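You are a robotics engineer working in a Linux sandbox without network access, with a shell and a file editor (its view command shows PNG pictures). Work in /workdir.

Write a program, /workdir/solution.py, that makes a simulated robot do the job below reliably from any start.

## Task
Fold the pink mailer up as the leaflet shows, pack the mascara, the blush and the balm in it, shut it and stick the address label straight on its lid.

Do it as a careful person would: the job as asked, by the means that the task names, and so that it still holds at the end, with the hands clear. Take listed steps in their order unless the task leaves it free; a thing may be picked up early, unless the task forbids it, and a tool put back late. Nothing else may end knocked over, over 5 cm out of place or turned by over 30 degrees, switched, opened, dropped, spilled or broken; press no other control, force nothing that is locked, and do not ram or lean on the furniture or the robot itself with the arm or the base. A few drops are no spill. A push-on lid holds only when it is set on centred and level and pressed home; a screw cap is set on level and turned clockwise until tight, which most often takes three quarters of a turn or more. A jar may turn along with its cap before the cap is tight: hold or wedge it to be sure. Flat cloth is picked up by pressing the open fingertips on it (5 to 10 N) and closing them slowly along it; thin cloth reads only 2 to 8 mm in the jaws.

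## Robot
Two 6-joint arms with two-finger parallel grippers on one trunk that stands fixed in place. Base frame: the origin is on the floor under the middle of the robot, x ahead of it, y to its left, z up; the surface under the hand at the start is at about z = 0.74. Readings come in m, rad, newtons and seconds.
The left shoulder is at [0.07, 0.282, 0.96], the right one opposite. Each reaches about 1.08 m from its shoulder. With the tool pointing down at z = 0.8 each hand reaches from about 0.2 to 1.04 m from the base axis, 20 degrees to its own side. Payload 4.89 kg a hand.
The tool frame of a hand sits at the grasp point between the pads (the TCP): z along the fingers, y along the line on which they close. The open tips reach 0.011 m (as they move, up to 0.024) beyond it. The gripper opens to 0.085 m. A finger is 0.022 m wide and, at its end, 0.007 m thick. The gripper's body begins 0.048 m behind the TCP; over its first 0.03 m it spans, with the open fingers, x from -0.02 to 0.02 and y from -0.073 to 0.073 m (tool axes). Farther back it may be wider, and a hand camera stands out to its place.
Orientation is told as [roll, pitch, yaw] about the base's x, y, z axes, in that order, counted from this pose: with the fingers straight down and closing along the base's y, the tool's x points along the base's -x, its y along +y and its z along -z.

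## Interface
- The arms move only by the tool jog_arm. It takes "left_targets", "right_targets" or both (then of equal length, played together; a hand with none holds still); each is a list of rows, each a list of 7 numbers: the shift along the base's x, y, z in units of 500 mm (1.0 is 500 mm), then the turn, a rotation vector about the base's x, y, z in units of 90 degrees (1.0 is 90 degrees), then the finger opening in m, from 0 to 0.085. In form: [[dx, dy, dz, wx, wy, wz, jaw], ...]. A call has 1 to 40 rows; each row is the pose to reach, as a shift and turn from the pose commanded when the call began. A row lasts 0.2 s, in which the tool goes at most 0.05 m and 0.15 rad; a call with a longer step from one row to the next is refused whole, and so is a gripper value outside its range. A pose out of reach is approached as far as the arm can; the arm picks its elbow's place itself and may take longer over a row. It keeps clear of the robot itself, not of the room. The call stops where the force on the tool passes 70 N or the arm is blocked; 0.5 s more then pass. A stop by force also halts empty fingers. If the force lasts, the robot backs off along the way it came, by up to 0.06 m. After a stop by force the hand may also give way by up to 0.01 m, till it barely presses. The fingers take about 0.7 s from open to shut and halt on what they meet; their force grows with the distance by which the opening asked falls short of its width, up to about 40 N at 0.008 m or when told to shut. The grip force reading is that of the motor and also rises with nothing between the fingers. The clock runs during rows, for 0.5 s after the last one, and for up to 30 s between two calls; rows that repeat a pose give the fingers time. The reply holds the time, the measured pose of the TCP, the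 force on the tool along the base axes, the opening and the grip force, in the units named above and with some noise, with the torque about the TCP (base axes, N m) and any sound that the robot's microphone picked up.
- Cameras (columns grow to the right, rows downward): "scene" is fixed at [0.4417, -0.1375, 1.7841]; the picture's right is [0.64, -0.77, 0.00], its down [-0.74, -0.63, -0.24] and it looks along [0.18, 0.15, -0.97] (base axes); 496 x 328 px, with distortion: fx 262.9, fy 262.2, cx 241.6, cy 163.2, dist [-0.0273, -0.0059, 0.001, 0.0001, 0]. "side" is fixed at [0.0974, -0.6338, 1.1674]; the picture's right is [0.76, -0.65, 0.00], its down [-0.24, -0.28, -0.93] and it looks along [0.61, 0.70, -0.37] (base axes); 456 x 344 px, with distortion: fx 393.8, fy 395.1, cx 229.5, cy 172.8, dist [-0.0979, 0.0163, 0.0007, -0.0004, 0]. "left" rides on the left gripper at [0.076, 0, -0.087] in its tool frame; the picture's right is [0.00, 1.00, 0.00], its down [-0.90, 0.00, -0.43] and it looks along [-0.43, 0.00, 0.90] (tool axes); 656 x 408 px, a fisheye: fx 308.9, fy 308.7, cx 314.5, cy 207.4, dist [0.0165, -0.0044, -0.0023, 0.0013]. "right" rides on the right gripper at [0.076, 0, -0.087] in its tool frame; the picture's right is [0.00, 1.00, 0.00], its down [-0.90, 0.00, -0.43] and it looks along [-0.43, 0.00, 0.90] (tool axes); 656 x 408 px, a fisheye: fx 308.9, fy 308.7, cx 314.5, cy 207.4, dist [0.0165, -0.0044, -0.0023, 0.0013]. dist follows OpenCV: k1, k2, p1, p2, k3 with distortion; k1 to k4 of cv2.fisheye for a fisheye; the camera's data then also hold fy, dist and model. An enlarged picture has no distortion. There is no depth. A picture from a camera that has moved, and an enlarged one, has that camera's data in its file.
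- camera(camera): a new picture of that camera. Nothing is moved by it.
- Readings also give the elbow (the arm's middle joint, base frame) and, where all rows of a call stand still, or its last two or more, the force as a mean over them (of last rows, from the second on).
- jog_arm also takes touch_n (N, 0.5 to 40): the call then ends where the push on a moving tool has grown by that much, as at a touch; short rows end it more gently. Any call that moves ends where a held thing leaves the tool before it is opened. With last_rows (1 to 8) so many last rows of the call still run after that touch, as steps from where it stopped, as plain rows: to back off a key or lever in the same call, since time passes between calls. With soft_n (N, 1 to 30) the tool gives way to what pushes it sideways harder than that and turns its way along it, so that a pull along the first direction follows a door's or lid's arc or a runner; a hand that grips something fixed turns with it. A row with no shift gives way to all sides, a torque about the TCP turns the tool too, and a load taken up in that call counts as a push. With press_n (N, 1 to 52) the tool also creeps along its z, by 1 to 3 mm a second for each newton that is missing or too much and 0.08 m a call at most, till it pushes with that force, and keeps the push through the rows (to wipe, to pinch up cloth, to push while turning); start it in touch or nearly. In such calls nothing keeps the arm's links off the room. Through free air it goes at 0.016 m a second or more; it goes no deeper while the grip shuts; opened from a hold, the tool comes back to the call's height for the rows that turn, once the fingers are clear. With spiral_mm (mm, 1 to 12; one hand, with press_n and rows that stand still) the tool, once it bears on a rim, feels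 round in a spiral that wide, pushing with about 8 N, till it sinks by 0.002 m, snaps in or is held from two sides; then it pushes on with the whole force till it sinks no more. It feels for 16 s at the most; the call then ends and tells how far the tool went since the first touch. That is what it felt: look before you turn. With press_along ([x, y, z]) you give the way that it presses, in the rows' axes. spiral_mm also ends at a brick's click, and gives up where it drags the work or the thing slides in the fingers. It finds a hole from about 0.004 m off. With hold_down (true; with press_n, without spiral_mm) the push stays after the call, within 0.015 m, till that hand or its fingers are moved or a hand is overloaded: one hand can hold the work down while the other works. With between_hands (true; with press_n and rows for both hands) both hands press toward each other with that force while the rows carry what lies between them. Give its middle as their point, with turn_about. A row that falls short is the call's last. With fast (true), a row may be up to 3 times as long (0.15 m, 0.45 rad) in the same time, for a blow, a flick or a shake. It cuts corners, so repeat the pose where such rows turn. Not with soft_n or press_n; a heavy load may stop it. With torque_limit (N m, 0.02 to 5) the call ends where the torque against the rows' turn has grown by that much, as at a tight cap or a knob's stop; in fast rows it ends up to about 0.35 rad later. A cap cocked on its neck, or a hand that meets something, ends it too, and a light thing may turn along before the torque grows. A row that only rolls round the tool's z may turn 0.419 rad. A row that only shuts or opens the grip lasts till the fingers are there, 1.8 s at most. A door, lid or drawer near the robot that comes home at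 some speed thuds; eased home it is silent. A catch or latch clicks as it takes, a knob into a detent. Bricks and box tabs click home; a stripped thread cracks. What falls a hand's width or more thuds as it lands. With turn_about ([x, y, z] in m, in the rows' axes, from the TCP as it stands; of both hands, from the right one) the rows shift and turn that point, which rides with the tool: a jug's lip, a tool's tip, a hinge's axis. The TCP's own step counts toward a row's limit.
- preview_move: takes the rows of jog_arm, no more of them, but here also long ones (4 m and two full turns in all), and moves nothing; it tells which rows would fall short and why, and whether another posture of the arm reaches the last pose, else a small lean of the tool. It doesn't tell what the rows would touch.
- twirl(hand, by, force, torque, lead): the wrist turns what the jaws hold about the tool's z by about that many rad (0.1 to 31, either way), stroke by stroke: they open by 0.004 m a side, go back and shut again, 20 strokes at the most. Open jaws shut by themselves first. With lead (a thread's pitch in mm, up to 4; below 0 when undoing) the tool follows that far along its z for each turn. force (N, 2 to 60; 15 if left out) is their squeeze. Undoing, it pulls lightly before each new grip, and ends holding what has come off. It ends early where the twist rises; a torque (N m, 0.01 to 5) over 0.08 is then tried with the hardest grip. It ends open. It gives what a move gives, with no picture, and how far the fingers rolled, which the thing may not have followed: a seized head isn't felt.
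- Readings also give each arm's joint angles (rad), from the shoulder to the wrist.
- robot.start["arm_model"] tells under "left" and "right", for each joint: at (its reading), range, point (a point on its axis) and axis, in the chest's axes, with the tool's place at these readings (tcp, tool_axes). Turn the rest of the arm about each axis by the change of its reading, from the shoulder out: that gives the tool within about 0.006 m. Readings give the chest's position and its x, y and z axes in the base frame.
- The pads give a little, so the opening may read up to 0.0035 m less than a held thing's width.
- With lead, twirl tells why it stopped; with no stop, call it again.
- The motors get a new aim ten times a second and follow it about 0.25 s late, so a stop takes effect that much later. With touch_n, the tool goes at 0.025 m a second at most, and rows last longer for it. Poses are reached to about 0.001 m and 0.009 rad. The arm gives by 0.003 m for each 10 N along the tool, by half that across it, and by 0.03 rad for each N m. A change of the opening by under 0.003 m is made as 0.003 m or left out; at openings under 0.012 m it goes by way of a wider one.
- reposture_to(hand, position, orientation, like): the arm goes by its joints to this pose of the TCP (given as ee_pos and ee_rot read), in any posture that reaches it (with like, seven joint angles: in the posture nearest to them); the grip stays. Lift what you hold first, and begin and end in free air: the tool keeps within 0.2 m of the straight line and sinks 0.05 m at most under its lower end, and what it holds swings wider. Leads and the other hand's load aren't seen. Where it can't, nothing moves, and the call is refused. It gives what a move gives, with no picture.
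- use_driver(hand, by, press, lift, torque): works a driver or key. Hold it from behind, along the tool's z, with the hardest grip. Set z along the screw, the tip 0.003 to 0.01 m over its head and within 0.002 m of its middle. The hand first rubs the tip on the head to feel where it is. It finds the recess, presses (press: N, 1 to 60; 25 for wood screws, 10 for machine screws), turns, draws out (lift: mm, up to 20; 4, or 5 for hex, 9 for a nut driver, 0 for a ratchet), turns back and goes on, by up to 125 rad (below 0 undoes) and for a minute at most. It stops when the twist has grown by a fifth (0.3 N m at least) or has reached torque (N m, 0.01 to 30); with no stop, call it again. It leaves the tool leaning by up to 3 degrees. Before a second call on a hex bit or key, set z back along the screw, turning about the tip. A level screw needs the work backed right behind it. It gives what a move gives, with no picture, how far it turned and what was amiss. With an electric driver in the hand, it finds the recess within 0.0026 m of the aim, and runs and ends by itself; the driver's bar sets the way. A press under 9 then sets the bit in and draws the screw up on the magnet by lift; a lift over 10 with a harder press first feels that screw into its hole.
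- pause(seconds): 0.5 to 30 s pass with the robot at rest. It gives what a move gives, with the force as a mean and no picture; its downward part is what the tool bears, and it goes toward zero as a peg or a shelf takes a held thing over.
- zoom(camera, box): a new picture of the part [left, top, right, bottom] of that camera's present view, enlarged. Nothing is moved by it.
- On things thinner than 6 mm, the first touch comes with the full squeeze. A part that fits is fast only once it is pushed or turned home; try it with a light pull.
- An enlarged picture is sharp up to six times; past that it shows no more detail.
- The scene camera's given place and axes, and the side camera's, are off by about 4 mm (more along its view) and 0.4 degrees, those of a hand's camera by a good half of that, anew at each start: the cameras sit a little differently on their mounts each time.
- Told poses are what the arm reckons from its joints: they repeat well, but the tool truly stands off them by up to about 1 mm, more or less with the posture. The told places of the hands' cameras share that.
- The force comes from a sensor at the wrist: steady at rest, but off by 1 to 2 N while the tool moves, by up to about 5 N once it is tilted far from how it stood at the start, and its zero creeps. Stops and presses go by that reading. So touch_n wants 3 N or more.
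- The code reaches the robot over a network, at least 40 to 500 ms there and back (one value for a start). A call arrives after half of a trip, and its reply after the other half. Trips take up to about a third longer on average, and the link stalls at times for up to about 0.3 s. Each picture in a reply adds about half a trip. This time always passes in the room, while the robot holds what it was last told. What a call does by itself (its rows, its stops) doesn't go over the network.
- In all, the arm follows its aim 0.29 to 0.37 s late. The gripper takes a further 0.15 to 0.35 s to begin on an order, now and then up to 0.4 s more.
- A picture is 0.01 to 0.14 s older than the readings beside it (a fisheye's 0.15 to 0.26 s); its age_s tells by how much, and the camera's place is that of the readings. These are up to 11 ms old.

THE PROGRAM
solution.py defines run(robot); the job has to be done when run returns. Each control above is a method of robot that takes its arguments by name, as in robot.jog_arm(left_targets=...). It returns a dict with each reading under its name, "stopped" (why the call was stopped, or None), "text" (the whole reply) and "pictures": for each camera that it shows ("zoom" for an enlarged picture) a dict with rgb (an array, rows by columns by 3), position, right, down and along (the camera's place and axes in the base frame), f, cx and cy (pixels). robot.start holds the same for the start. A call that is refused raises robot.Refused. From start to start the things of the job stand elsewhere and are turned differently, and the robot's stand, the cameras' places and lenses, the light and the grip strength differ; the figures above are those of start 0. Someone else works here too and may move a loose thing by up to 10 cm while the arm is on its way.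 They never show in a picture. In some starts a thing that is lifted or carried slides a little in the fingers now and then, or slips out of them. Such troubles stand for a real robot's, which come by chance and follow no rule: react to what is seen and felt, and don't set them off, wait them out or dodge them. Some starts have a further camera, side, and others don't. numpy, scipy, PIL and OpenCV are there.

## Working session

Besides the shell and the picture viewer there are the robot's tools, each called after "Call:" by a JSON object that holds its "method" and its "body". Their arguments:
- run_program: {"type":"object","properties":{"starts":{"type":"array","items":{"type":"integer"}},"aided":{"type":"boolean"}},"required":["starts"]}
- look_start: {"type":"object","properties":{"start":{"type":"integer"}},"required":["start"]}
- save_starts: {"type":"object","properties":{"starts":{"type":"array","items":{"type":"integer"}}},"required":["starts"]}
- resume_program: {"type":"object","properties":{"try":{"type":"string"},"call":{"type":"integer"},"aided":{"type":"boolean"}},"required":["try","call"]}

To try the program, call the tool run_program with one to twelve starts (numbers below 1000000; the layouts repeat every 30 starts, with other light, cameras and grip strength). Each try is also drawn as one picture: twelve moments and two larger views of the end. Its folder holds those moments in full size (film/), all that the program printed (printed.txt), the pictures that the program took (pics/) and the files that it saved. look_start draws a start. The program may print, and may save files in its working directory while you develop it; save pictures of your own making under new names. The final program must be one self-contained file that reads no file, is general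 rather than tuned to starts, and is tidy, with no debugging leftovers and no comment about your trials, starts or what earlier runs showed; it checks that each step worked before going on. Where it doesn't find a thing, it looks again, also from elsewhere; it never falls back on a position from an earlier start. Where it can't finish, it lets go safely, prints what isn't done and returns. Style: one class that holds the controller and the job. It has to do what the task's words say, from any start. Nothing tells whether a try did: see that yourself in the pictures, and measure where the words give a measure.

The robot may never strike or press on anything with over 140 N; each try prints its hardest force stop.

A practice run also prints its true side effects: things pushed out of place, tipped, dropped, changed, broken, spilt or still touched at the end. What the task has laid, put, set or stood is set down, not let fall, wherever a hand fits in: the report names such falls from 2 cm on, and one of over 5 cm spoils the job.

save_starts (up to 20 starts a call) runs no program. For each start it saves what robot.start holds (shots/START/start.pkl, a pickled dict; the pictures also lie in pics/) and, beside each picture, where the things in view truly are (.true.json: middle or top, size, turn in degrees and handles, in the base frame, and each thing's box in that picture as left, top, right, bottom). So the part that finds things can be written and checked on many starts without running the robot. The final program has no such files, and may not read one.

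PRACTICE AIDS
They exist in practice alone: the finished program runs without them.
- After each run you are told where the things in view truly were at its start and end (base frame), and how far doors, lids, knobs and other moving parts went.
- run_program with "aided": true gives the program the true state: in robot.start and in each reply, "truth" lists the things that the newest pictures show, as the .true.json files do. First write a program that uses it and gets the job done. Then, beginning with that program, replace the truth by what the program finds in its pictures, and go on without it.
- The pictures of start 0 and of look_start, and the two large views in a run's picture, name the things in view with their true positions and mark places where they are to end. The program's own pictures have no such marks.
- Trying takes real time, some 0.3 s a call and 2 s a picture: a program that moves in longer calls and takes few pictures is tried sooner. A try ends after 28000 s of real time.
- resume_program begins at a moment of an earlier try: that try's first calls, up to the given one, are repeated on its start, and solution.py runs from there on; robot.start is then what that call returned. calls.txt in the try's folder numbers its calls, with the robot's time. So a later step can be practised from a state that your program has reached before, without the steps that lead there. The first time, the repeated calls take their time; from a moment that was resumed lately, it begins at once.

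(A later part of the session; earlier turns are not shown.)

Call:
{"method": "resume_program", "body": {"try": "027_start0", "call": 77, "aided": true}}

```text
start 0: the program ran to its end; ended at 197 s after 27 calls; force stops 0; side effects: gv box right inner is still touched; picture: runs/031_start0/film.png
truly, at the start (base frame, m): pink mailer middle [0.607, 0.121, 0.741], turned -96.0 degrees; mascara middle [0.802, 0.377, 0.749], turned -144.0 degrees; pink mailer inside top [0.611, 0.12, 0.743], turned -96.0 degrees; blush middle [0.52, 0.375, 0.748], turned -165.0 degrees; balm middle [0.535, -0.276, 0.748], turned 145.0 degrees; address label middle [0.731, -0.249, 0.815], turned -53.0 degrees; pink mailer left inner wall middle [0.629, 0.324, 0.741], turned to 0.0 degrees (shut 90.0, open 0.0); pink mailer left wall top middle [0.626, 0.29, 0.741], turned to 0.0 degrees (shut 90.0, open 0.0); pink mailer left back ear middle [0.712, 0.237, 0.741], turned to 0.0 degrees (shut 90.0, open 0.0); pink mailer left outer wall middle [0.622, 0.255, 0.741], turned to 0.0 degrees (shut 90.0, open 0.0); pink mailer right inner wall middle [0.585, -0.082, 0.741], turned to 0.0 degrees (shut 90.0, open 0.0); pink mailer right wall top middle [0.589, -0.048, 0.741], turned to 0.0 degrees (shut 90.0, open 0.0); label feeder middle [0.759, -0.229, 0.777], turned -53.0 degrees; pink mailer left lid wing middle [0.804, 0.215, 0.741], turned to 0.0 degrees (shut 90.0, open 0.0); pink mailer right outer wall middle [0.592, -0.013, 0.741], turned to 0.0 degrees (shut 90.0, open 0.0); pink mailer left front ear middle [0.53, 0.257, 0.741], turned to -0.0 degrees (shut 90.0, open 0.0)
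truly, at the end (base frame, m): pink mailer middle [0.469, 0.189, 0.742], turned -98.0 degrees; mascara middle [0.802, 0.377, 0.749], turned -144.0 degrees; pink mailer inside top [0.473, 0.189, 0.743], turned -98.0 degrees; blush middle [0.536, 0.441, 0.748], turned 172.0 degrees; balm middle [0.535, -0.276, 0.748], turned 145.0 degrees; address label middle [0.731, -0.249, 0.815], turned -53.0 degrees; pink mailer right inner wall middle [0.446, 0.037, 0.827], turned to 3.4 degrees (shut 90.0, open 0.0); pink mailer right wall top middle [0.448, 0.048, 0.795], turned to 15.7 degrees (shut 90.0, open 0.0); pink mailer right outer wall middle [0.451, 0.068, 0.767], turned to 52.7 degrees (shut 90.0, open 0.0); pink mailer right back ear middle [0.506, 0.072, 0.78], turned to 68.1 degrees (shut 90.0, open 0.0); pink mailer front wall middle [0.395, 0.2, 0.77], turned to 66.3 degrees (shut 90.0, open 0.0); pink mailer right front ear middle [0.404, 0.089, 0.78], turned to 72.1 degrees (shut 90.0, open 0.0); pink mailer right lid wing middle [0.573, 0.057, 0.849], turned to 0.4 degrees (shut 90.0, open 0.0); pink mailer lid middle [0.59, 0.171, 0.848], turned to -0.9 degrees (shut 90.0, open 0.0); pink mailer back wall middle [0.545, 0.178, 0.769], turned to 60.8 degrees (shut 90.0, open 0.0); pink mailer left front ear middle [0.436, 0.304, 0.78], turned to 71.6 degrees (shut 90.0, open 0.0)
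truly, parts that move: pink mailer left inner wall turns from 90 (shut) to 0 (open) degrees: 0 at the start, 0 to 0 on the way, -0 at the end; pink mailer left wall top turns from 90 (shut) to 0 (open) degrees: 0 at the start, 0 to 0 on the way, -0 at the end; pink mailer left back ear turns from 90 (shut) to 0 (open) degrees: 0 at the start, 0 to 70.1 on the way, 69.7 at the end; pink mailer left outer wall turns from 90 (shut) to 0 (open) degrees: 0 at the start, 0 to 0.1 on the way, 0.1 at the end; pink mailer right inner wall turns from 90 (shut) to 0 (open) degrees: 0 at the start, 0 to 16.3 on the way, 3.4 at the end; pink mailer right wall top turns from 90 (shut) to 0 (open) degrees: 0 at the start, 0 to 37 on the way, 15.7 at the end; pink mailer left lid wing turns from 90 (shut) to 0 (open) degrees: 0 at the start, 0 to 15.6 on the way, 12.3 at the end; pink mailer right outer wall turns from 90 (shut) to 0 (open) degrees: 0 at the start, 0 to 99.3 on the way, 52.7 at the end
creased t=168 R[66.8,-10.5,81.6] F[-0.4,-0.6,4.7] w0.0
     M[0.459, 0.092, 0.741] -89.0 tilt0 RIwall=16 RWtop=37 ROwall=99 RFear=113 LBear=70 Bwall=60 LFear=72 Fwall=62 RBear=112
    off M[0.459, 0.092, 0.741] -89.0 tilt0 RIwall=4 RWtop=17 LBear=70 Bwall=59 LFear=72 Fwall=62 ROwall=58 RFear=72 RBear=70
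upright t=180 L[-108.2,-0.4,42.4] F[-0.1,-0.2,0.4] w26.5
     M[0.459, 0.102, 0.742] -90.0 tilt0 LFear=72 RIwall=4 LBear=70 RWtop=16 ROwall=54 LLwing=12 Fwall=70
     M[0.459, 0.102, 0.741] -90.0 tilt0 LFear=72 RIwall=4 LBear=70 RWtop=16 ROwall=54 LLwing=12 Fwall=70
90 t=183 R[87.7,-10.1,66.0] F[1.0,-0.2,0.5] w60.3
     M[0.462, 0.151, 0.742] -95.0 tilt0 RWtop=21 RIwall=6 ROwall=87 LFear=72 RFear=88 RBear=88 Fwall=66 LBear=70 Bwall=61
110 g0.1 t=184 R[81.3,-10.4,52.5] F[0.9,-0.2,0.6] w50.4
     M[0.464, 0.161, 0.741] -96.0 tilt0 RWtop=21 RIwall=6 ROwall=86 RFear=88 RBear=87 Fwall=66 LFear=72 LBear=70 Bwall=61
130 g0.0 t=185 R[84.3,-10.6,38.7] F[0.5,-0.1,0.8] w43.3
     M[0.466, 0.171, 0.741] -96.0 tilt0 RWtop=21 ROwall=79 RIwall=6 Fwall=66 RBear=84 RFear=85 LFear=72 Bwall=61 LBear=70
145 g0.0 t=187 R[88.1,-10.2,29.9] F[0.4,-0.6,0.3] w35.1
     M[0.466, 0.174, 0.741] -97.0 tilt0 RWtop=21 ROwall=78 Fwall=66 RIwall=6 RBear=83 RFear=84 LFear=72 Bwall=61 LBear=70
160 g0.1 t=189 R[93.3,-10.1,22.9] F[-0.1,-0.1,0.2] w25.2
     M[0.467, 0.178, 0.741] -97.0 tilt0 RWtop=20 ROwall=74 Fwall=66 RIwall=5 RBear=81 RFear=82 LFear=72 Bwall=61 LBear=70
170 g0.1 t=191 R[97.0,-9.6,20.9] F[0.2,0.2,0.3] w18.3
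     M[0.468, 0.181, 0.741] -97.0 tilt0 RWtop=19 Fwall=66 ROwall=71 RIwall=5 RBear=79 RFear=80 Bwall=61 LFear=72 LBear=70
180 g0.1 t=192 R[101.2,-10.4,18.2] F[0.1,-0.0,0.3] w10.4
     M[0.469, 0.182, 0.742] -98.0 tilt0 RWtop=19 Fwall=66 ROwall=68 RIwall=5 RBear=77 Bwall=61 LFear=72 RFear=79 LBear=70
     M[0.469, 0.188, 0.742] -98.0 tilt0 Fwall=66 RWtop=18 ROwall=67 RIwall=5 Bwall=61 RBear=77 LFear=72 RFear=79 LBear=70
     M[0.469, 0.189, 0.742] -98.0 tilt0 RIwall=3 Fwall=66 RWtop=16 Bwall=61 LFear=72 ROwall=53 RFear=72 LBear=70 RBear=68
     M[0.469, 0.189, 0.741] -98.0 tilt0 RIwall=3 RWtop=16 ROwall=53 RBear=68 Fwall=66 RFear=72 lid=-1 Bwall=61 LFear=72
```

```bash
cd /workdir; ls; echo ------; cat core.py; echo ------; cat exp.py
```

```text
core.py
exp.py
pics
runs
shots
solution.py
start0
tmp
------
import numpy as np, cv2, time
from scipy.spatial.transform import Rotation as Rot
DOWN=np.diag([-1.,1.,-1.])
TIP=0.024
def unit(v):
    v=np.asarray(v,float); return v/np.linalg.norm(v)
def rot(axis,deg): return Rot.from_rotvec(unit(axis)*np.radians(deg)).as_matrix()
X,Y,Z=np.eye(3)
class Base:
    def __init__(s,robot):
        s.robot=robot; s.last=robot.start
        s.cmd={}; s.jaw={}
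        for h in('left','right'):
            s.sync(h); s.jaw[h]=float(np.clip(s.last[h+'_gripper_width'],0,.085))
            if s.jaw[h]<0.004: s.jaw[h]=0.
        s.o=np.zeros(3); s.M=np.eye(3)
    def meas(s,h):
        return np.array(s.last[h+'_ee_pos']),Rot.from_euler('xyz',s.last[h+'_ee_rot']).as_matrix()@DOWN
    def sync(s,h): s.cmd[h]=s.meas(h)
    def frame(s,x,y,yaw,z=0.74):
        s.o=np.array([x,y,z]); s.M=rot(Z,yaw)
    def pose(s,p,cam=-90,lean=(0,0),jaw=None,tip=TIP):
        """tip at p (mm, mailer frame); cam = bearing of camera side; lean=(bearing the hand leans to, deg)"""
        R=rot(Z,cam+180)@DOWN
        b=np.radians(lean[0]); R=rot([-np.sin(b),np.cos(b),0],lean[1])@R
        R=s.M@R
        return (s.o+s.M@(np.array(p)/1000.)-R[:,2]*tip,R,jaw)
    def where(s,h,tip=TIP):
        p,R=s.meas(h); return s.M.T@(p+R[:,2]*tip-s.o)*1000
    def force(s,h): return s.M.T@np.array(s.last[h+'_wrist_force'])
    def move(s,left=None,right=None,step=0.04,turn=0.13,rest=0,**kw):
        paths={h:(k if isinstance(k,list) else [k]) for h,k in(('left',left),('right',right)) if k is not None}
        n=max(len(k) for k in paths.values())
        at={h:(*s.cmd[h],s.jaw[h]) for h in paths}; rows={h:[] for h in paths}
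        for i in range(n):
            leg={}
            for h,k in paths.items():
                p,R,j=k[min(i,len(k)-1)]
                leg[h]=(p-at[h][0],Rot.from_matrix(R@at[h][1].T).as_rotvec(),at[h][2] if j is None else j)
            m=int(np.ceil(max(max(np.linalg.norm(d)/step,np.linalg.norm(w)/turn,1) for d,w,_ in leg.values())))
            for h,(d,w,j) in leg.items():
                p,R,_=at[h]
                rows[h]+=[(p+d*t/m,Rot.from_rotvec(w*t/m).as_matrix()@R,j) for t in range(1,m+1)]
                at[h]=rows[h][-1]
        for h in rows: rows[h]+=rows[h][-1:]*rest
        total=len(next(iter(rows.values())))
        for a in range(0,total,40):
            args={}
            for h in rows:
                p0,R0=s.cmd[h]
                args[h+'_targets']=[[*map(float,(p-p0)/.5),*map(float,Rot.from_matrix(R@R0.T).as_rotvec()/(np.pi/2)),float(j)] for p,R,j in rows[h][a:a+40]]
            s.last=s.robot.jog_arm(**args,**kw)
            for h in rows:
                p,R,s.jaw[h]=rows[h][a:a+40][-1]; s.cmd[h]=(p,R)
                if s.last['stopped'] or 'press_n' in kw or 'soft_n' in kw: s.sync(h)
                else:
                    off=np.linalg.norm(s.meas(h)[0]-p); free=np.linalg.norm(s.last[h+'_wrist_force'])<2.5
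                    if off>0.015: print('SHORT',h,np.round((s.meas(h)[0]-p)*1000),s.last[h+'_joint angles'])
                    if off>0.015 or (free and off>0.0016): s.sync(h)
            if s.last['stopped']: break
        return s.last['stopped']
    def shift(s,h,d,jaw=None):
        p,R=s.cmd[h]; return (p+s.M@np.array(d)/1000.,R,jaw)
    # ---- dev
    def log(s,tag='',hands=('left','right')):
        t=[f"{tag} t={s.last['t']:.0f}"]
        for h in hands: t.append(f"{h[0].upper()}{np.round(s.where(h),1).tolist()} F{np.round(s.force(h),1).tolist()} w{s.last[h+'_gripper_width']*1000:.1f}")
        if s.last['stopped']: t.append('STOP '+s.last['stopped'][:70])
        for l in s.last['text'].split('\n'):
            if 'sound' in l or 'click' in l or 'short' in l or 'heard' in l: t.append(l[:110])
        print(' '.join(t).replace(', ',','))
    def truth(s,tag='',full=False):
        T=s.last.get('truth') or []
        o=[]
        for t in T:
            n=t['name']
            if n=='pink mailer': o.append(f"M{t['centre']} {t['yaw']} tilt{t['tilt']}")
            elif 'now' in t:
                if full or abs(t['now'])>0.5: o.append(''.join(w[0] for w in n.split()[2:-1]).upper()+n.split()[-1][:4]+f"={t['now']:.0f}")
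        print('   ',tag,' '.join(o))
    def look(s,cam,box=None):
        s.last={**s.last,**(s.robot.zoom(camera=cam,box=box) if box else s.robot.camera(camera=cam))}
        return s.last['pictures']['zoom' if box else cam]
    def locate(s):
        T={t['name']:t for t in s.last['truth']}; m=T['pink mailer']; s.frame(*m['centre'][:2],m['yaw'])
    def hold(s,h,n,rest=6):
        s.move(**{h:s.shift(h,[0,0,0])},rest=rest,press_n=n,press_along=[0,0,-1],hold_down=True)
------
EDGE=0.445
SG={'left':-1,'right':1}
OTHER={'left':'right','right':'left'}
def rad(a): return np.radians(a)
class Job(Base):
    def out(s,h,deg): return (0 if h=='right' else 180,deg)
    def loc(s):
        s.look('scene'); s.locate()
    def yaw(s): return np.degrees(np.arctan2(s.M[1,0],s.M[0,0]))
    def away(s,h):
        w=s.where(h)
        s.move(**{h:[s.shift(h,[0,0,max(1,60-w[2])]),s.pose([SG[h]*230,-20,200],jaw=0)]})
    def press(s,h,x,y,lean=0,n=25,cam=-90):
        L=lean if isinstance(lean,tuple) else s.out(h,lean)
        s.move(**{h:[s.pose([x,y,90],cam,L,jaw=0),s.pose([x,y,8+5.4*np.sin(rad(L[1]))],cam,L)]},rest=1)
        s.hold(h,n)
    def slide(s,x,y,yaw,at=(0,50),r=85):
        pts=lambda z:{h:s.pose([at[0]+SG[h]*r,at[1],z],lean=s.out(h,8),jaw=0) for h in SG}
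        s.move(**pts(90)); s.move(**pts(10)); s.move(**pts(-1),step=0.004,rest=1); s.log('press')
        o0,y0=s.o.copy(),s.yaw(); path={h:[] for h in SG}
        for t in np.linspace(0,1,11)[1:]:
            s.frame(*(o0[:2]+(np.array([x,y])-o0[:2])*t),y0+(yaw-y0)*t)
            for h,p in pts(-1).items(): path[h].append(p)
        s.move(**path,step=0.01,rest=1); s.log('slid'); s.move(**pts(30)); s.truth()
    def front(s):
        s.move(left=s.pose([-150,-100,120],jaw=0))
        s.press('right',5,40,lean=(90,20),cam=0)
        def push(a):
            le=np.interp(a,[30,90],[25,0]); g=rad(le); A=rad(a)
            t=np.array([0,np.sin(A),np.cos(A)]); e=np.array([0,-np.cos(A),np.sin(A)])
            corner=np.array([0,np.cos(g),np.sin(g)])*5.5
            c=np.array([-28,-61.5,1.2])-t*1.2
            if a>90: return s.pose(c+e*51-corner,cam=180)
            return s.pose(c+e*62.5-corner+np.interp(a,[0,90],[24,12])*np.array([0,np.sin(g),-np.cos(g)]),cam=180,lean=(-90,le))
        s.move(left=[s.pose([-28,-155,40],cam=180,lean=(-90,25)),s.pose([-28,-145,-38],cam=180,lean=(-90,25))])
        s.move(left=[push(a) for a in range(-12,140,6)],rest=2,step=0.02); s.log('front'); s.truth()
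        s.move(left=[push(a) for a in (120,100)]+[s.pose([-28,-75,100],cam=180)])
        s.move(right=s.shift('right',[0,0,80])); s.truth()
    def back(s):
        L=s.out('left',52); e=(s.M.T@(np.array([EDGE,s.o[1],s.o[2]])-s.o))[1]*1000; print('edge',e)
        grip=lambda z,t=0,y=0,x=0:s.pose([x,e+y,z],cam=-90,lean=(-90,t),jaw=0)
        s.move(left=[s.pose([-150,100,140],cam=-45,lean=s.out('left',25)),s.pose([-185,190,50],0,L)],right=[s.shift('right',[0,0,20]),grip(60)])
        s.move(right=grip(10)); s.move(right=grip(-5),step=0.005,rest=1)
        s.move(right=grip(-5,22),turn=0.05,rest=1); s.log('tilt'); s.truth()
        def push(a,y=0):
            A=rad(a); e=np.array([0,np.cos(A),np.sin(A)]); t=np.array([0,-np.sin(A),np.cos(A)])
            off=1.5+13*np.sin(A)+max(31*np.cos(A),-9*np.cos(A))
            return s.pose(np.array([-122,61.5+y,1.2])+e*137-t*off,0,L)
        s.move(left=[s.pose([-170,192,13],0,L),s.pose([-122,192,13],0,L),push(20)]); s.truth('under'); s.look('side',[130,70,330,220])
        s.move(right=[grip(-5,10),grip(30,10)],turn=0.05,step=0.01); s.truth('let go')
        s.move(right=grip(30,15,40,-20)); s.move(right=grip(-3,15,40,-20),step=0.008,rest=1); s.log('held');s.truth(); s.loc()
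        s.move(left=[push(a) for a in np.linspace(20,98,10)],rest=2); s.log(95); s.truth(); s.look('side')
        s.move(left=[push(a) for a in np.linspace(95,40,5)]); s.move(left=s.shift('left',[-60,0,0]),right=s.shift('right',[0,-20,100])); s.truth()
    def back2(s):
        def push(a):
            A=rad(a); e=np.array([0,np.cos(A),np.sin(A)]); t=np.array([0,-np.sin(A),np.cos(A)]); c=np.array([20,61.5,1.2])
            le=np.interp(a,[40,80],[15,0]); g=rad(le); face=np.array([0,np.cos(g),-np.sin(g)])*11; down=-np.array([0,np.sin(g),np.cos(g)])
            return s.pose((c+e*240+down*22 if a<90 else c+e*218)-t*1.5+face,lean=(90,le))
        s.move(left=[s.pose([-190,230,240],-45,s.out('left',25)),s.pose([-20,280,240],lean=(90,15)),s.pose([20,290,150],lean=(90,15)),push(35)])
        s.press('right',158,12,42); s.truth('held')
        for a0,a1 in((35,90),(90,120),(120,142)):
            s.move(left=[push(a) for a in np.linspace(a0,a1,8)],rest=2); s.log(a1); s.truth()
        s.look('side',[0,60,240,260])
        s.move(left=[push(a) for a in np.linspace(142,62,8)]); s.move(left=s.shift('left',[0,0,70])); s.truth(); s.look('side')
    def touch(s,p,n,cam,lean):
        R=s.M.T@s.pose(p,cam,lean)[1]
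        return s.pose(p-n*(1.5+11*abs(R[:,0]@n)+5.4*abs(R[:,1]@n)),cam,lean)
    def ear(s,h,sy,w):
        sx=SG[h]; w=rad(w); e=np.array([0,sy*np.cos(w),np.sin(w)]); t=np.array([0,-sy*np.sin(w),np.cos(w)]); L=s.out(h,40)
        def push(a,r=38):
            A=rad(a); d=sx*X*np.cos(A)+t*np.sin(A); n=-sx*X*np.sin(A)+t*np.cos(A)
            return s.touch(np.array([sx*99.5,sy*61.5,1.2])+e*36+d*r,n,-90,L)
        s.move(**{h:[s.pose([sx*200,sy*60,70],lean=L),s.pose([sx*185,sy*120,40],lean=L),push(-30)]})
        s.move(**{h:[push(a) for a in range(-10,141,10)]},rest=2); s.log('ear',[h]); s.truth()
        s.move(**{h:[push(a) for a in range(120,50,-20)]+[s.pose([sx*170,sy*45,60],lean=L)]}); s.truth()
    def side(s,h,first=True):
        sx=SG[h]; V=lambda x,y,z:np.array([sx*x,y,z])
        def lift(a,y=-42):
            A=rad(a); le=np.interp(a,[10,75],[45,10]); g=rad(le)
            edge=np.array([103+134*np.cos(A)+1.5*np.sin(A),1.2+134*np.sin(A)-1.5*np.cos(A)])
            p=edge-28*np.array([np.sin(g),np.cos(g)])+13*np.array([np.cos(g),-np.sin(g)])
            return s.pose(V(p[0],np.interp(a,[20,60],[y,-10]),p[1]),lean=s.out(h,le),jaw=0)
        s.move(**{h:[s.pose(V(200,-45,110),lean=s.out(h,45)),s.pose(V(280,-45,40),lean=s.out(h,45)),s.pose(V(270,-45,-40),lean=s.out(h,45)),lift(-8)]})
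        s.move(**{h:[lift(a) for a in range(0,76,5)]})
        def face(a,b,d=46):
            A=rad(a); B=rad(a+b); H=rad(a+b*np.interp(b,[90,180],[.25,.5])); u=lambda q:np.array([np.cos(q),np.sin(q)])
            return np.array([103,1.2])+63.5*u(A)+6.5*u(H)+d*u(B)+1.5*u(B-np.pi/2)
        def shut(a,b):
            c=face(a,b); return s.pose(V(c[0]+5.4,-10,c[1]),lean=s.out(h,12))
        def roll(a,b):
            c=face(a,b); x=c[0]+np.interp(b,[80,100],[5.4,0]); jaw=60 if b<=100 else float(np.clip(105.5-x,10.5,60))
            return s.pose(V(x+jaw/2,-10,c[1]),jaw=jaw/1000,tip=reach(jaw))
        s.move(**{h:[shut(90,b) for b in range(0,71,10)]+[shut(85,85)]},rest=1); s.log('creased',[h]); s.truth()
        s.move(**{h:[shut(70,70),shut(55,55),shut(45,45)]}); s.truth('off')
        if first:
            o=OTHER[h]; s.move(**{o:s.shift(o,[-sx*30,0,100]),h:roll(42,45)}); s.upright(o)
        s.move(**{h:[roll(a,a) for a in range(50,91,5)]},rest=1); s.log(90,[h]); s.truth()
        for b in(110,130,145,160,170,180):
            s.move(**{h:roll(90,b)},step=0.005); s.log(f"{b} g{s.last[h+'_grasp_force']}",[h]); s.truth()
            if b in(130,160,180): s.look('side',[100,130,300,280])
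        s.move(**{h:s.shift(h,[0,0,0],0.04)}); s.truth()
        s.move(**{h:s.shift(h,[0,0,80])}); s.look('side',[100,130,300,280]); s.truth()
        s.move(**{o:s.shift(o,[0,0,80])}); s.look('side',[100,130,300,280]); s.truth()
    def upright(s,h):
        sx=SG[h]; cam=90+90*-sx
        at=lambda z,j,x=116,le=0:s.pose([sx*x,0,z],cam=cam,lean=(-90,le),jaw=j/1000,tip=reach(j))
        s.move(**{h:[s.pose([sx*130,0,130],cam=-90+45*sx),at(110,84),at(74,84)]},rest=1)
        s.move(**{h:[at(63,84),at(60,68,115,1),at(56,54,114,2),at(51,40,112,3),at(46,28,110,4),at(43,26,108,4)]},rest=1,step=0.002); s.log('upright',[h]); s.truth(); s.look('side',[80,130,280,280]); s.truth()
def reach(j): return np.interp(j,[0,15,30,50,70,85],[23.8,24.3,23.3,21,16.2,11])/1000
def run(robot):
    s=Job(robot); s.loc()
    s.move(right=[s.shift('right',[0,0,90]),s.pose([200,-30,120],lean=(0,40))])
    s.press('left',-35,5,20)
    s.side('right')
```

```bash
cd /workdir; cat tmp/vis.py; echo -----; cat tmp/m.py; ls runs | tail -5; ls runs/031_start0 runs/031_start0/pics; cat runs/031_start0/printed.txt | tail -60
```

```text
import numpy as np, cv2, json
def load(f):
    c=json.load(open(f[:-4]+'.json')); c={k:(np.array(v) if isinstance(v,list) else v) for k,v in c.items()}
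    c['rgb']=cv2.imread(f)[:,:,::-1].copy(); return c
def project(c,P):
    d=P-c['position']
    x=d@c['right'];y=d@c['down'];z=d@c['along']
    m=c.get('model'); fy=c.get('fy',c['f'])
    if m=='fisheye':
        r=np.hypot(x,y); t=np.arctan2(r,z); k=c['dist']; t2=t*t
        s=t*(1+t2*(k[0]+t2*(k[1]+t2*(k[2]+t2*k[3]))))/np.maximum(r,1e-9)
        u,v=x*s,y*s
    else:
        z=np.maximum(z,1e-3);u,v=x/z,y/z
        if m=='radial':
            k1,k2,p1,p2,k3=c['dist'];r2=np.minimum(u*u+v*v,2);g=1+r2*(k1+r2*(k2+r2*k3))
            u,v=u*g+2*p1*u*v+p2*(r2+2*u*u),v*g+p1*(r2+2*v*v)+2*p2*u*v
    return np.stack([c['f']*u+c['cx'],fy*v+c['cy']],-1)
def ortho(c,o,ex,ey,xr,yr,res):
    xs=np.arange(xr[0],xr[1],res); ys=np.arange(yr[1],yr[0],-res)
    P=np.asarray(o)+xs[None,:,None]*np.asarray(ex)+ys[:,None,None]*np.asarray(ey)
    uv=project(c,P).astype(np.float32)
    return cv2.remap(c['rgb'],uv[...,0],uv[...,1],cv2.INTER_LINEAR)
-----
import sys,glob,cv2,numpy as np,os
# usage: m.py [run|last] pattern cols size
run=sys.argv[1]
if run=='last': run=sorted(glob.glob('runs/*'),key=lambda p:int(os.path.basename(p).split('_')[0]))[-1]
else: run=glob.glob(f'runs/{int(run):03d}_*')[0]
f=[]
for pat in sys.argv[2].split(','): f+=glob.glob(f'{run}/{pat}')
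f=sorted(x for x in f if '/000_' not in x)
cols=int(sys.argv[3]); w=int(sys.argv[4])
if len(sys.argv)>5: f=eval('f['+sys.argv[5]+']')
ims=[]
for x in f:
    im=cv2.imread(x); k=w/im.shape[1]; im=cv2.resize(im,None,fx=k,fy=k,interpolation=cv2.INTER_AREA)[:,:w]
    if im.mean()<110: im=cv2.convertScaleAbs(im,alpha=min(1.8,115/im.mean()))
    cv2.putText(im,os.path.basename(x)[:-4],(4,16),0,.5,(0,255,255),1); ims.append(im)
h=max(i.shape[0] for i in ims)
ims=[cv2.copyMakeBorder(i,0,h-i.shape[0],0,w-i.shape[1],0) for i in ims]
while len(ims)%cols: ims.append(np.zeros_like(ims[0]))
cv2.imwrite('tmp/a.png',np.vstack([np.hstack(ims[i:i+cols]) for i in range(0,len(ims),cols)]))
print(run,len(f))
027_start0
028_start0
029_start0
030_start0
031_start0
runs/031_start0:
calls.txt
film
film.png
pics
printed.txt
solution.py

runs/031_start0/pics:
109_zoom.json
109_zoom.png
110_scene.json
110_scene.png
123_zoom.json
123_zoom.png
128_zoom.json
128_zoom.png
131_zoom.json
131_zoom.png
135_zoom.json
135_zoom.png
138_zoom.json
138_zoom.png
140_zoom.json
140_zoom.png
creased t=168 R[66.8,-10.5,81.6] F[-0.4,-0.6,4.7] w0.0
     M[0.459, 0.092, 0.741] -89.0 tilt0 RIwall=16 RWtop=37 ROwall=99 RFear=113 LBear=70 Bwall=60 LFear=72 Fwall=62 RBear=112
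    off M[0.459, 0.092, 0.741] -89.0 tilt0 RIwall=4 RWtop=17 LBear=70 Bwall=59 LFear=72 Fwall=62 ROwall=58 RFear=72 RBear=70
upright t=180 L[-108.2,-0.4,42.4] F[-0.1,-0.2,0.4] w26.5
     M[0.459, 0.102, 0.742] -90.0 tilt0 LFear=72 RIwall=4 LBear=70 RWtop=16 ROwall=54 LLwing=12 Fwall=70
     M[0.459, 0.102, 0.741] -90.0 tilt0 LFear=72 RIwall=4 LBear=70 RWtop=16 ROwall=54 LLwing=12 Fwall=70
90 t=183 R[87.7,-10.1,66.0] F[1.0,-0.2,0.5] w60.3
     M[0.462, 0.151, 0.742] -95.0 tilt0 RWtop=21 RIwall=6 ROwall=87 LFear=72 RFear=88 RBear=88 Fwall=66 LBear=70 Bwall=61
110 g0.1 t=184 R[81.3,-10.4,52.5] F[0.9,-0.2,0.6] w50.4
     M[0.464, 0.161, 0.741] -96.0 tilt0 RWtop=21 RIwall=6 ROwall=86 RFear=88 RBear=87 Fwall=66 LFear=72 LBear=70 Bwall=61
130 g0.0 t=185 R[84.3,-10.6,38.7] F[0.5,-0.1,0.8] w43.3
     M[0.466, 0.171, 0.741] -96.0 tilt0 RWtop=21 ROwall=79 RIwall=6 Fwall=66 RBear=84 RFear=85 LFear=72 Bwall=61 LBear=70
145 g0.0 t=187 R[88.1,-10.2,29.9] F[0.4,-0.6,0.3] w35.1
     M[0.466, 0.174, 0.741] -97.0 tilt0 RWtop=21 ROwall=78 Fwall=66 RIwall=6 RBear=83 RFear=84 LFear=72 Bwall=61 LBear=70
160 g0.1 t=189 R[93.3,-10.1,22.9] F[-0.1,-0.1,0.2] w25.2
     M[0.467, 0.178, 0.741] -97.0 tilt0 RWtop=20 ROwall=74 Fwall=66 RIwall=5 RBear=81 RFear=82 LFear=72 Bwall=61 LBear=70
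170 g0.1 t=191 R[97.0,-9.6,20.9] F[0.2,0.2,0.3] w18.3
     M[0.468, 0.181, 0.741] -97.0 tilt0 RWtop=19 Fwall=66 ROwall=71 RIwall=5 RBear=79 RFear=80 Bwall=61 LFear=72 LBear=70
180 g0.1 t=192 R[101.2,-10.4,18.2] F[0.1,-0.0,0.3] w10.4
     M[0.469, 0.182, 0.742] -98.0 tilt0 RWtop=19 Fwall=66 ROwall=68 RIwall=5 RBear=77 Bwall=61 LFear=72 RFear=79 LBear=70
     M[0.469, 0.188, 0.742] -98.0 tilt0 Fwall=66 RWtop=18 ROwall=67 RIwall=5 Bwall=61 RBear=77 LFear=72 RFear=79 LBear=70
     M[0.469, 0.189, 0.742] -98.0 tilt0 RIwall=3 Fwall=66 RWtop=16 Bwall=61 LFear=72 ROwall=53 RFear=72 LBear=70 RBear=68
     M[0.469, 0.189, 0.741] -98.0 tilt0 RIwall=3 RWtop=16 ROwall=53 RBear=68 Fwall=66 RFear=72 lid=-1 Bwall=61 LFear=72
```

```bash
cd /workdir; cat runs/029_start0/printed.txt | tail -30; echo; cat runs/030_start0/printed.txt | tail -40; python3 tmp/m.py 30 'pics/*zoom.png' 3 500
```

```text
over t=159 L[-111.9,0.3,65.8] F[-0.5,-0.1,0.3] w70.4
     M[0.459, 0.092, 0.741] -89.0 tilt0 LBear=70 LFear=72 LLwing=16 RFear=72 Bwall=60
64 t=161 L[-112.2,1.1,57.9] F[-1.1,-0.1,5.8] w71.3
     M[0.459, 0.092, 0.741] -89.0 tilt0 LBear=70 LFear=72 LLwing=16 RFear=72 Bwall=62
58 t=163 L[-112.2,0.8,55.8] F[-1.0,0.0,4.9] w55.6
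     M[0.459, 0.092, 0.741] -89.0 tilt0 LBear=70 LFear=72 LLwing=16 Bwall=73 RFear=72
52 t=165 L[-111.8,1.2,52.0] F[-1.5,-0.4,4.7] w39.6
     M[0.459, 0.092, 0.741] -89.0 tilt0 LBear=70 LFear=72 LLwing=16 Bwall=82 Fwall=84
46 t=166 L[-111.7,1.4,48.4] F[-2.2,-0.1,7.3] w29.3
     M[0.459, 0.092, 0.741] -89.0 tilt0 LBear=70 LFear=72 LLwing=8 Bwall=88 Fwall=89
42 t=168 L[-111.9,1.8,45.7] F[-1.4,-0.9,11.7] w29.3
     M[0.459, 0.092, 0.742] -89.0 tilt0 LBear=70 LFear=72 LLwing=2 Bwall=90 Fwall=92
75 t=176 R[147.5,-15.2,100.3] F[2.6,-0.2,-0.4] w0.0
     M[0.464, 0.094, 0.764] -86.0 tilt13 RIwall=11 LBear=81 LFear=81 RWtop=88 LOwall=13 RFear=73 ROwall=11 LLwing=8 RBear=68
90 t=180 R[88.3,-15.4,62.9] F[-0.0,-0.2,0.3] w70.0
     M[0.464, 0.092, 0.758] -86.0 tilt9 RFear=72 LBear=77 LFear=78 RBear=68 ROwall=-1 LOwall=9 LLwing=8 RWtop=48
115 t=182 R[89.0,-15.2,41.5] F[-0.0,-0.4,0.3] w70.0
     M[0.464, 0.092, 0.758] -86.0 tilt9 RFear=72 LBear=77 LFear=78 ROwall=-1 RBear=68 LOwall=9 RWtop=48 LLwing=8
135 t=185 R[97.5,-15.1,26.4] F[-0.2,-0.2,0.3] w70.0
     M[0.464, 0.092, 0.755] -86.0 tilt8 RFear=72 ROwall=-1 LBear=75 LFear=76 RBear=68 LOwall=8 RWtop=48 LLwing=8
50 g0.0 t=186 R[100.0,-14.8,23.5] F[-0.1,-0.3,0.2] w50.0
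     M[0.464, 0.092, 0.752] -86.0 tilt6 RFear=72 ROwall=-2 LBear=74 LFear=74 RBear=68 LOwall=6 RWtop=48 LLwing=8
30 g0.0 t=188 R[100.1,-15.0,23.1] F[0.1,-0.3,-0.2] w30.0
     M[0.464, 0.091, 0.751] -86.0 tilt5 RFear=74 ROwall=-2 LBear=73 LFear=73 RBear=68 LOwall=5 RWtop=48 LLwing=7
18 g0.1 t=189 R[100.1,-15.0,23.2] F[0.2,-0.1,0.2] w18.1
     M[0.464, 0.091, 0.751] -86.0 tilt5 RFear=81 ROwall=-2 LBear=73 LFear=73 RBear=68 LOwall=5 RWtop=48 LLwing=7
11 g0.3 t=190 R[100.2,-15.0,23.3] F[0.2,-0.2,-0.1] w11.2
     M[0.464, 0.091, 0.751] -86.0 tilt5 RFear=85 ROwall=-2 LBear=73 LFear=73 RBear=68 LOwall=5 RWtop=48 LLwing=7
     M[0.464, 0.091, 0.751] -86.0 tilt5 RFear=72 ROwall=-2 LBear=73 LFear=73 RBear=68 LOwall=5 RWtop=48 LLwing=7
     M[0.464, 0.091, 0.751] -86.0 tilt5 LBear=73 LFear=73 LOwall=5 RFear=72 LLwing=7 RBear=68 ROwall=-2

100 t=170 R[79.8,-10.3,61.5] F[-3.0,-2.3,9.8] w61.6
     M[0.459, 0.092, 0.741] -89.0 tilt0 RWtop=23 RIwall=58 ROwall=100 RFear=112 LBear=65 RBear=112 Bwall=60 LFear=72 Fwall=62
    let go M[0.46, 0.091, 0.741] -89.0 tilt0 RWtop=24 RIwall=60 ROwall=100 RFear=112 RBear=112 LBear=65 LFear=72 LLwing=16 Fwall=61
upright t=179 L[-102.7,0.8,43.7] F[-1.2,0.9,3.8] w29.5
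     M[0.461, 0.091, 0.742] -88.0 tilt2 RIwall=63 RWtop=30 LFear=80 ROwall=90 RFear=90 LBear=65 RBear=101 Fwall=85
115 g12.1 t=180 R[80.8,-8.9,53.5] F[4.8,-1.1,17.4] w56.0
     M[0.46, 0.09, 0.742] -88.0 tilt0 RIwall=77 RWtop=18 LFear=79 ROwall=92 RFear=109 LBear=65 RBear=102 Fwall=85
130 g7.8 t=182 R[84.0,-9.9,39.9] F[4.4,-1.2,11.4] w50.4
     M[0.459, 0.094, 0.742] -88.0 tilt1 RWtop=20 RIwall=75 ROwall=90 RFear=91 LFear=82 LBear=65 RBear=99 Fwall=86
145 g13.8 t=184 R[86.0,-8.9,35.7] F[0.9,-0.4,19.9] w46.1
     M[0.459, 0.095, 0.742] -88.0 tilt1 RWtop=12 RIwall=86 ROwall=90 RFear=90 LFear=82 LBear=65 RBear=97 Fwall=87
160 g14.4 t=185 R[87.8,-8.5,33.1] F[-10.1,-0.9,26.3] w46.3
     M[0.459, 0.095, 0.742] -88.0 tilt1 RWtop=9 RIwall=92 ROwall=89 RFear=89 LFear=82 LBear=65 RBear=95 Fwall=87
170 g14.5 t=186 R[90.4,-8.2,31.9] F[-10.5,-2.0,28.6] w46.3
     M[0.458, 0.092, 0.742] -87.0 tilt1 RWtop=7 RIwall=95 ROwall=89 RFear=89 LFear=79 LBear=65 RBear=94 Fwall=87
180 g15.1 t=187 R[94.1,-8.1,31.1] F[-12.7,-1.9,28.7] w46.8
     M[0.459, 0.088, 0.742] -87.0 tilt1 RWtop=6 RIwall=97 ROwall=89 RFear=90 LFear=75 LBear=65 RBear=94 Fwall=88
     M[0.456, 0.091, 0.741] -86.0 tilt0 RWtop=22 RIwall=81 ROwall=88 RFear=89 LBear=65 LFear=72 RBear=89 Fwall=72
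     M[0.455, 0.111, 0.741] -89.0 tilt0 RIwall=54 LFear=72 LBear=65 RWtop=15 RFear=75 ROwall=56 RBear=70 Fwall=70
     M[0.455, 0.111, 0.741] -89.0 tilt0 RIwall=54 RWtop=15 RFear=75 ROwall=56 RBear=70 LFear=72 LBear=65 LLwing=16 lid=-1
runs/030_start0 6
```

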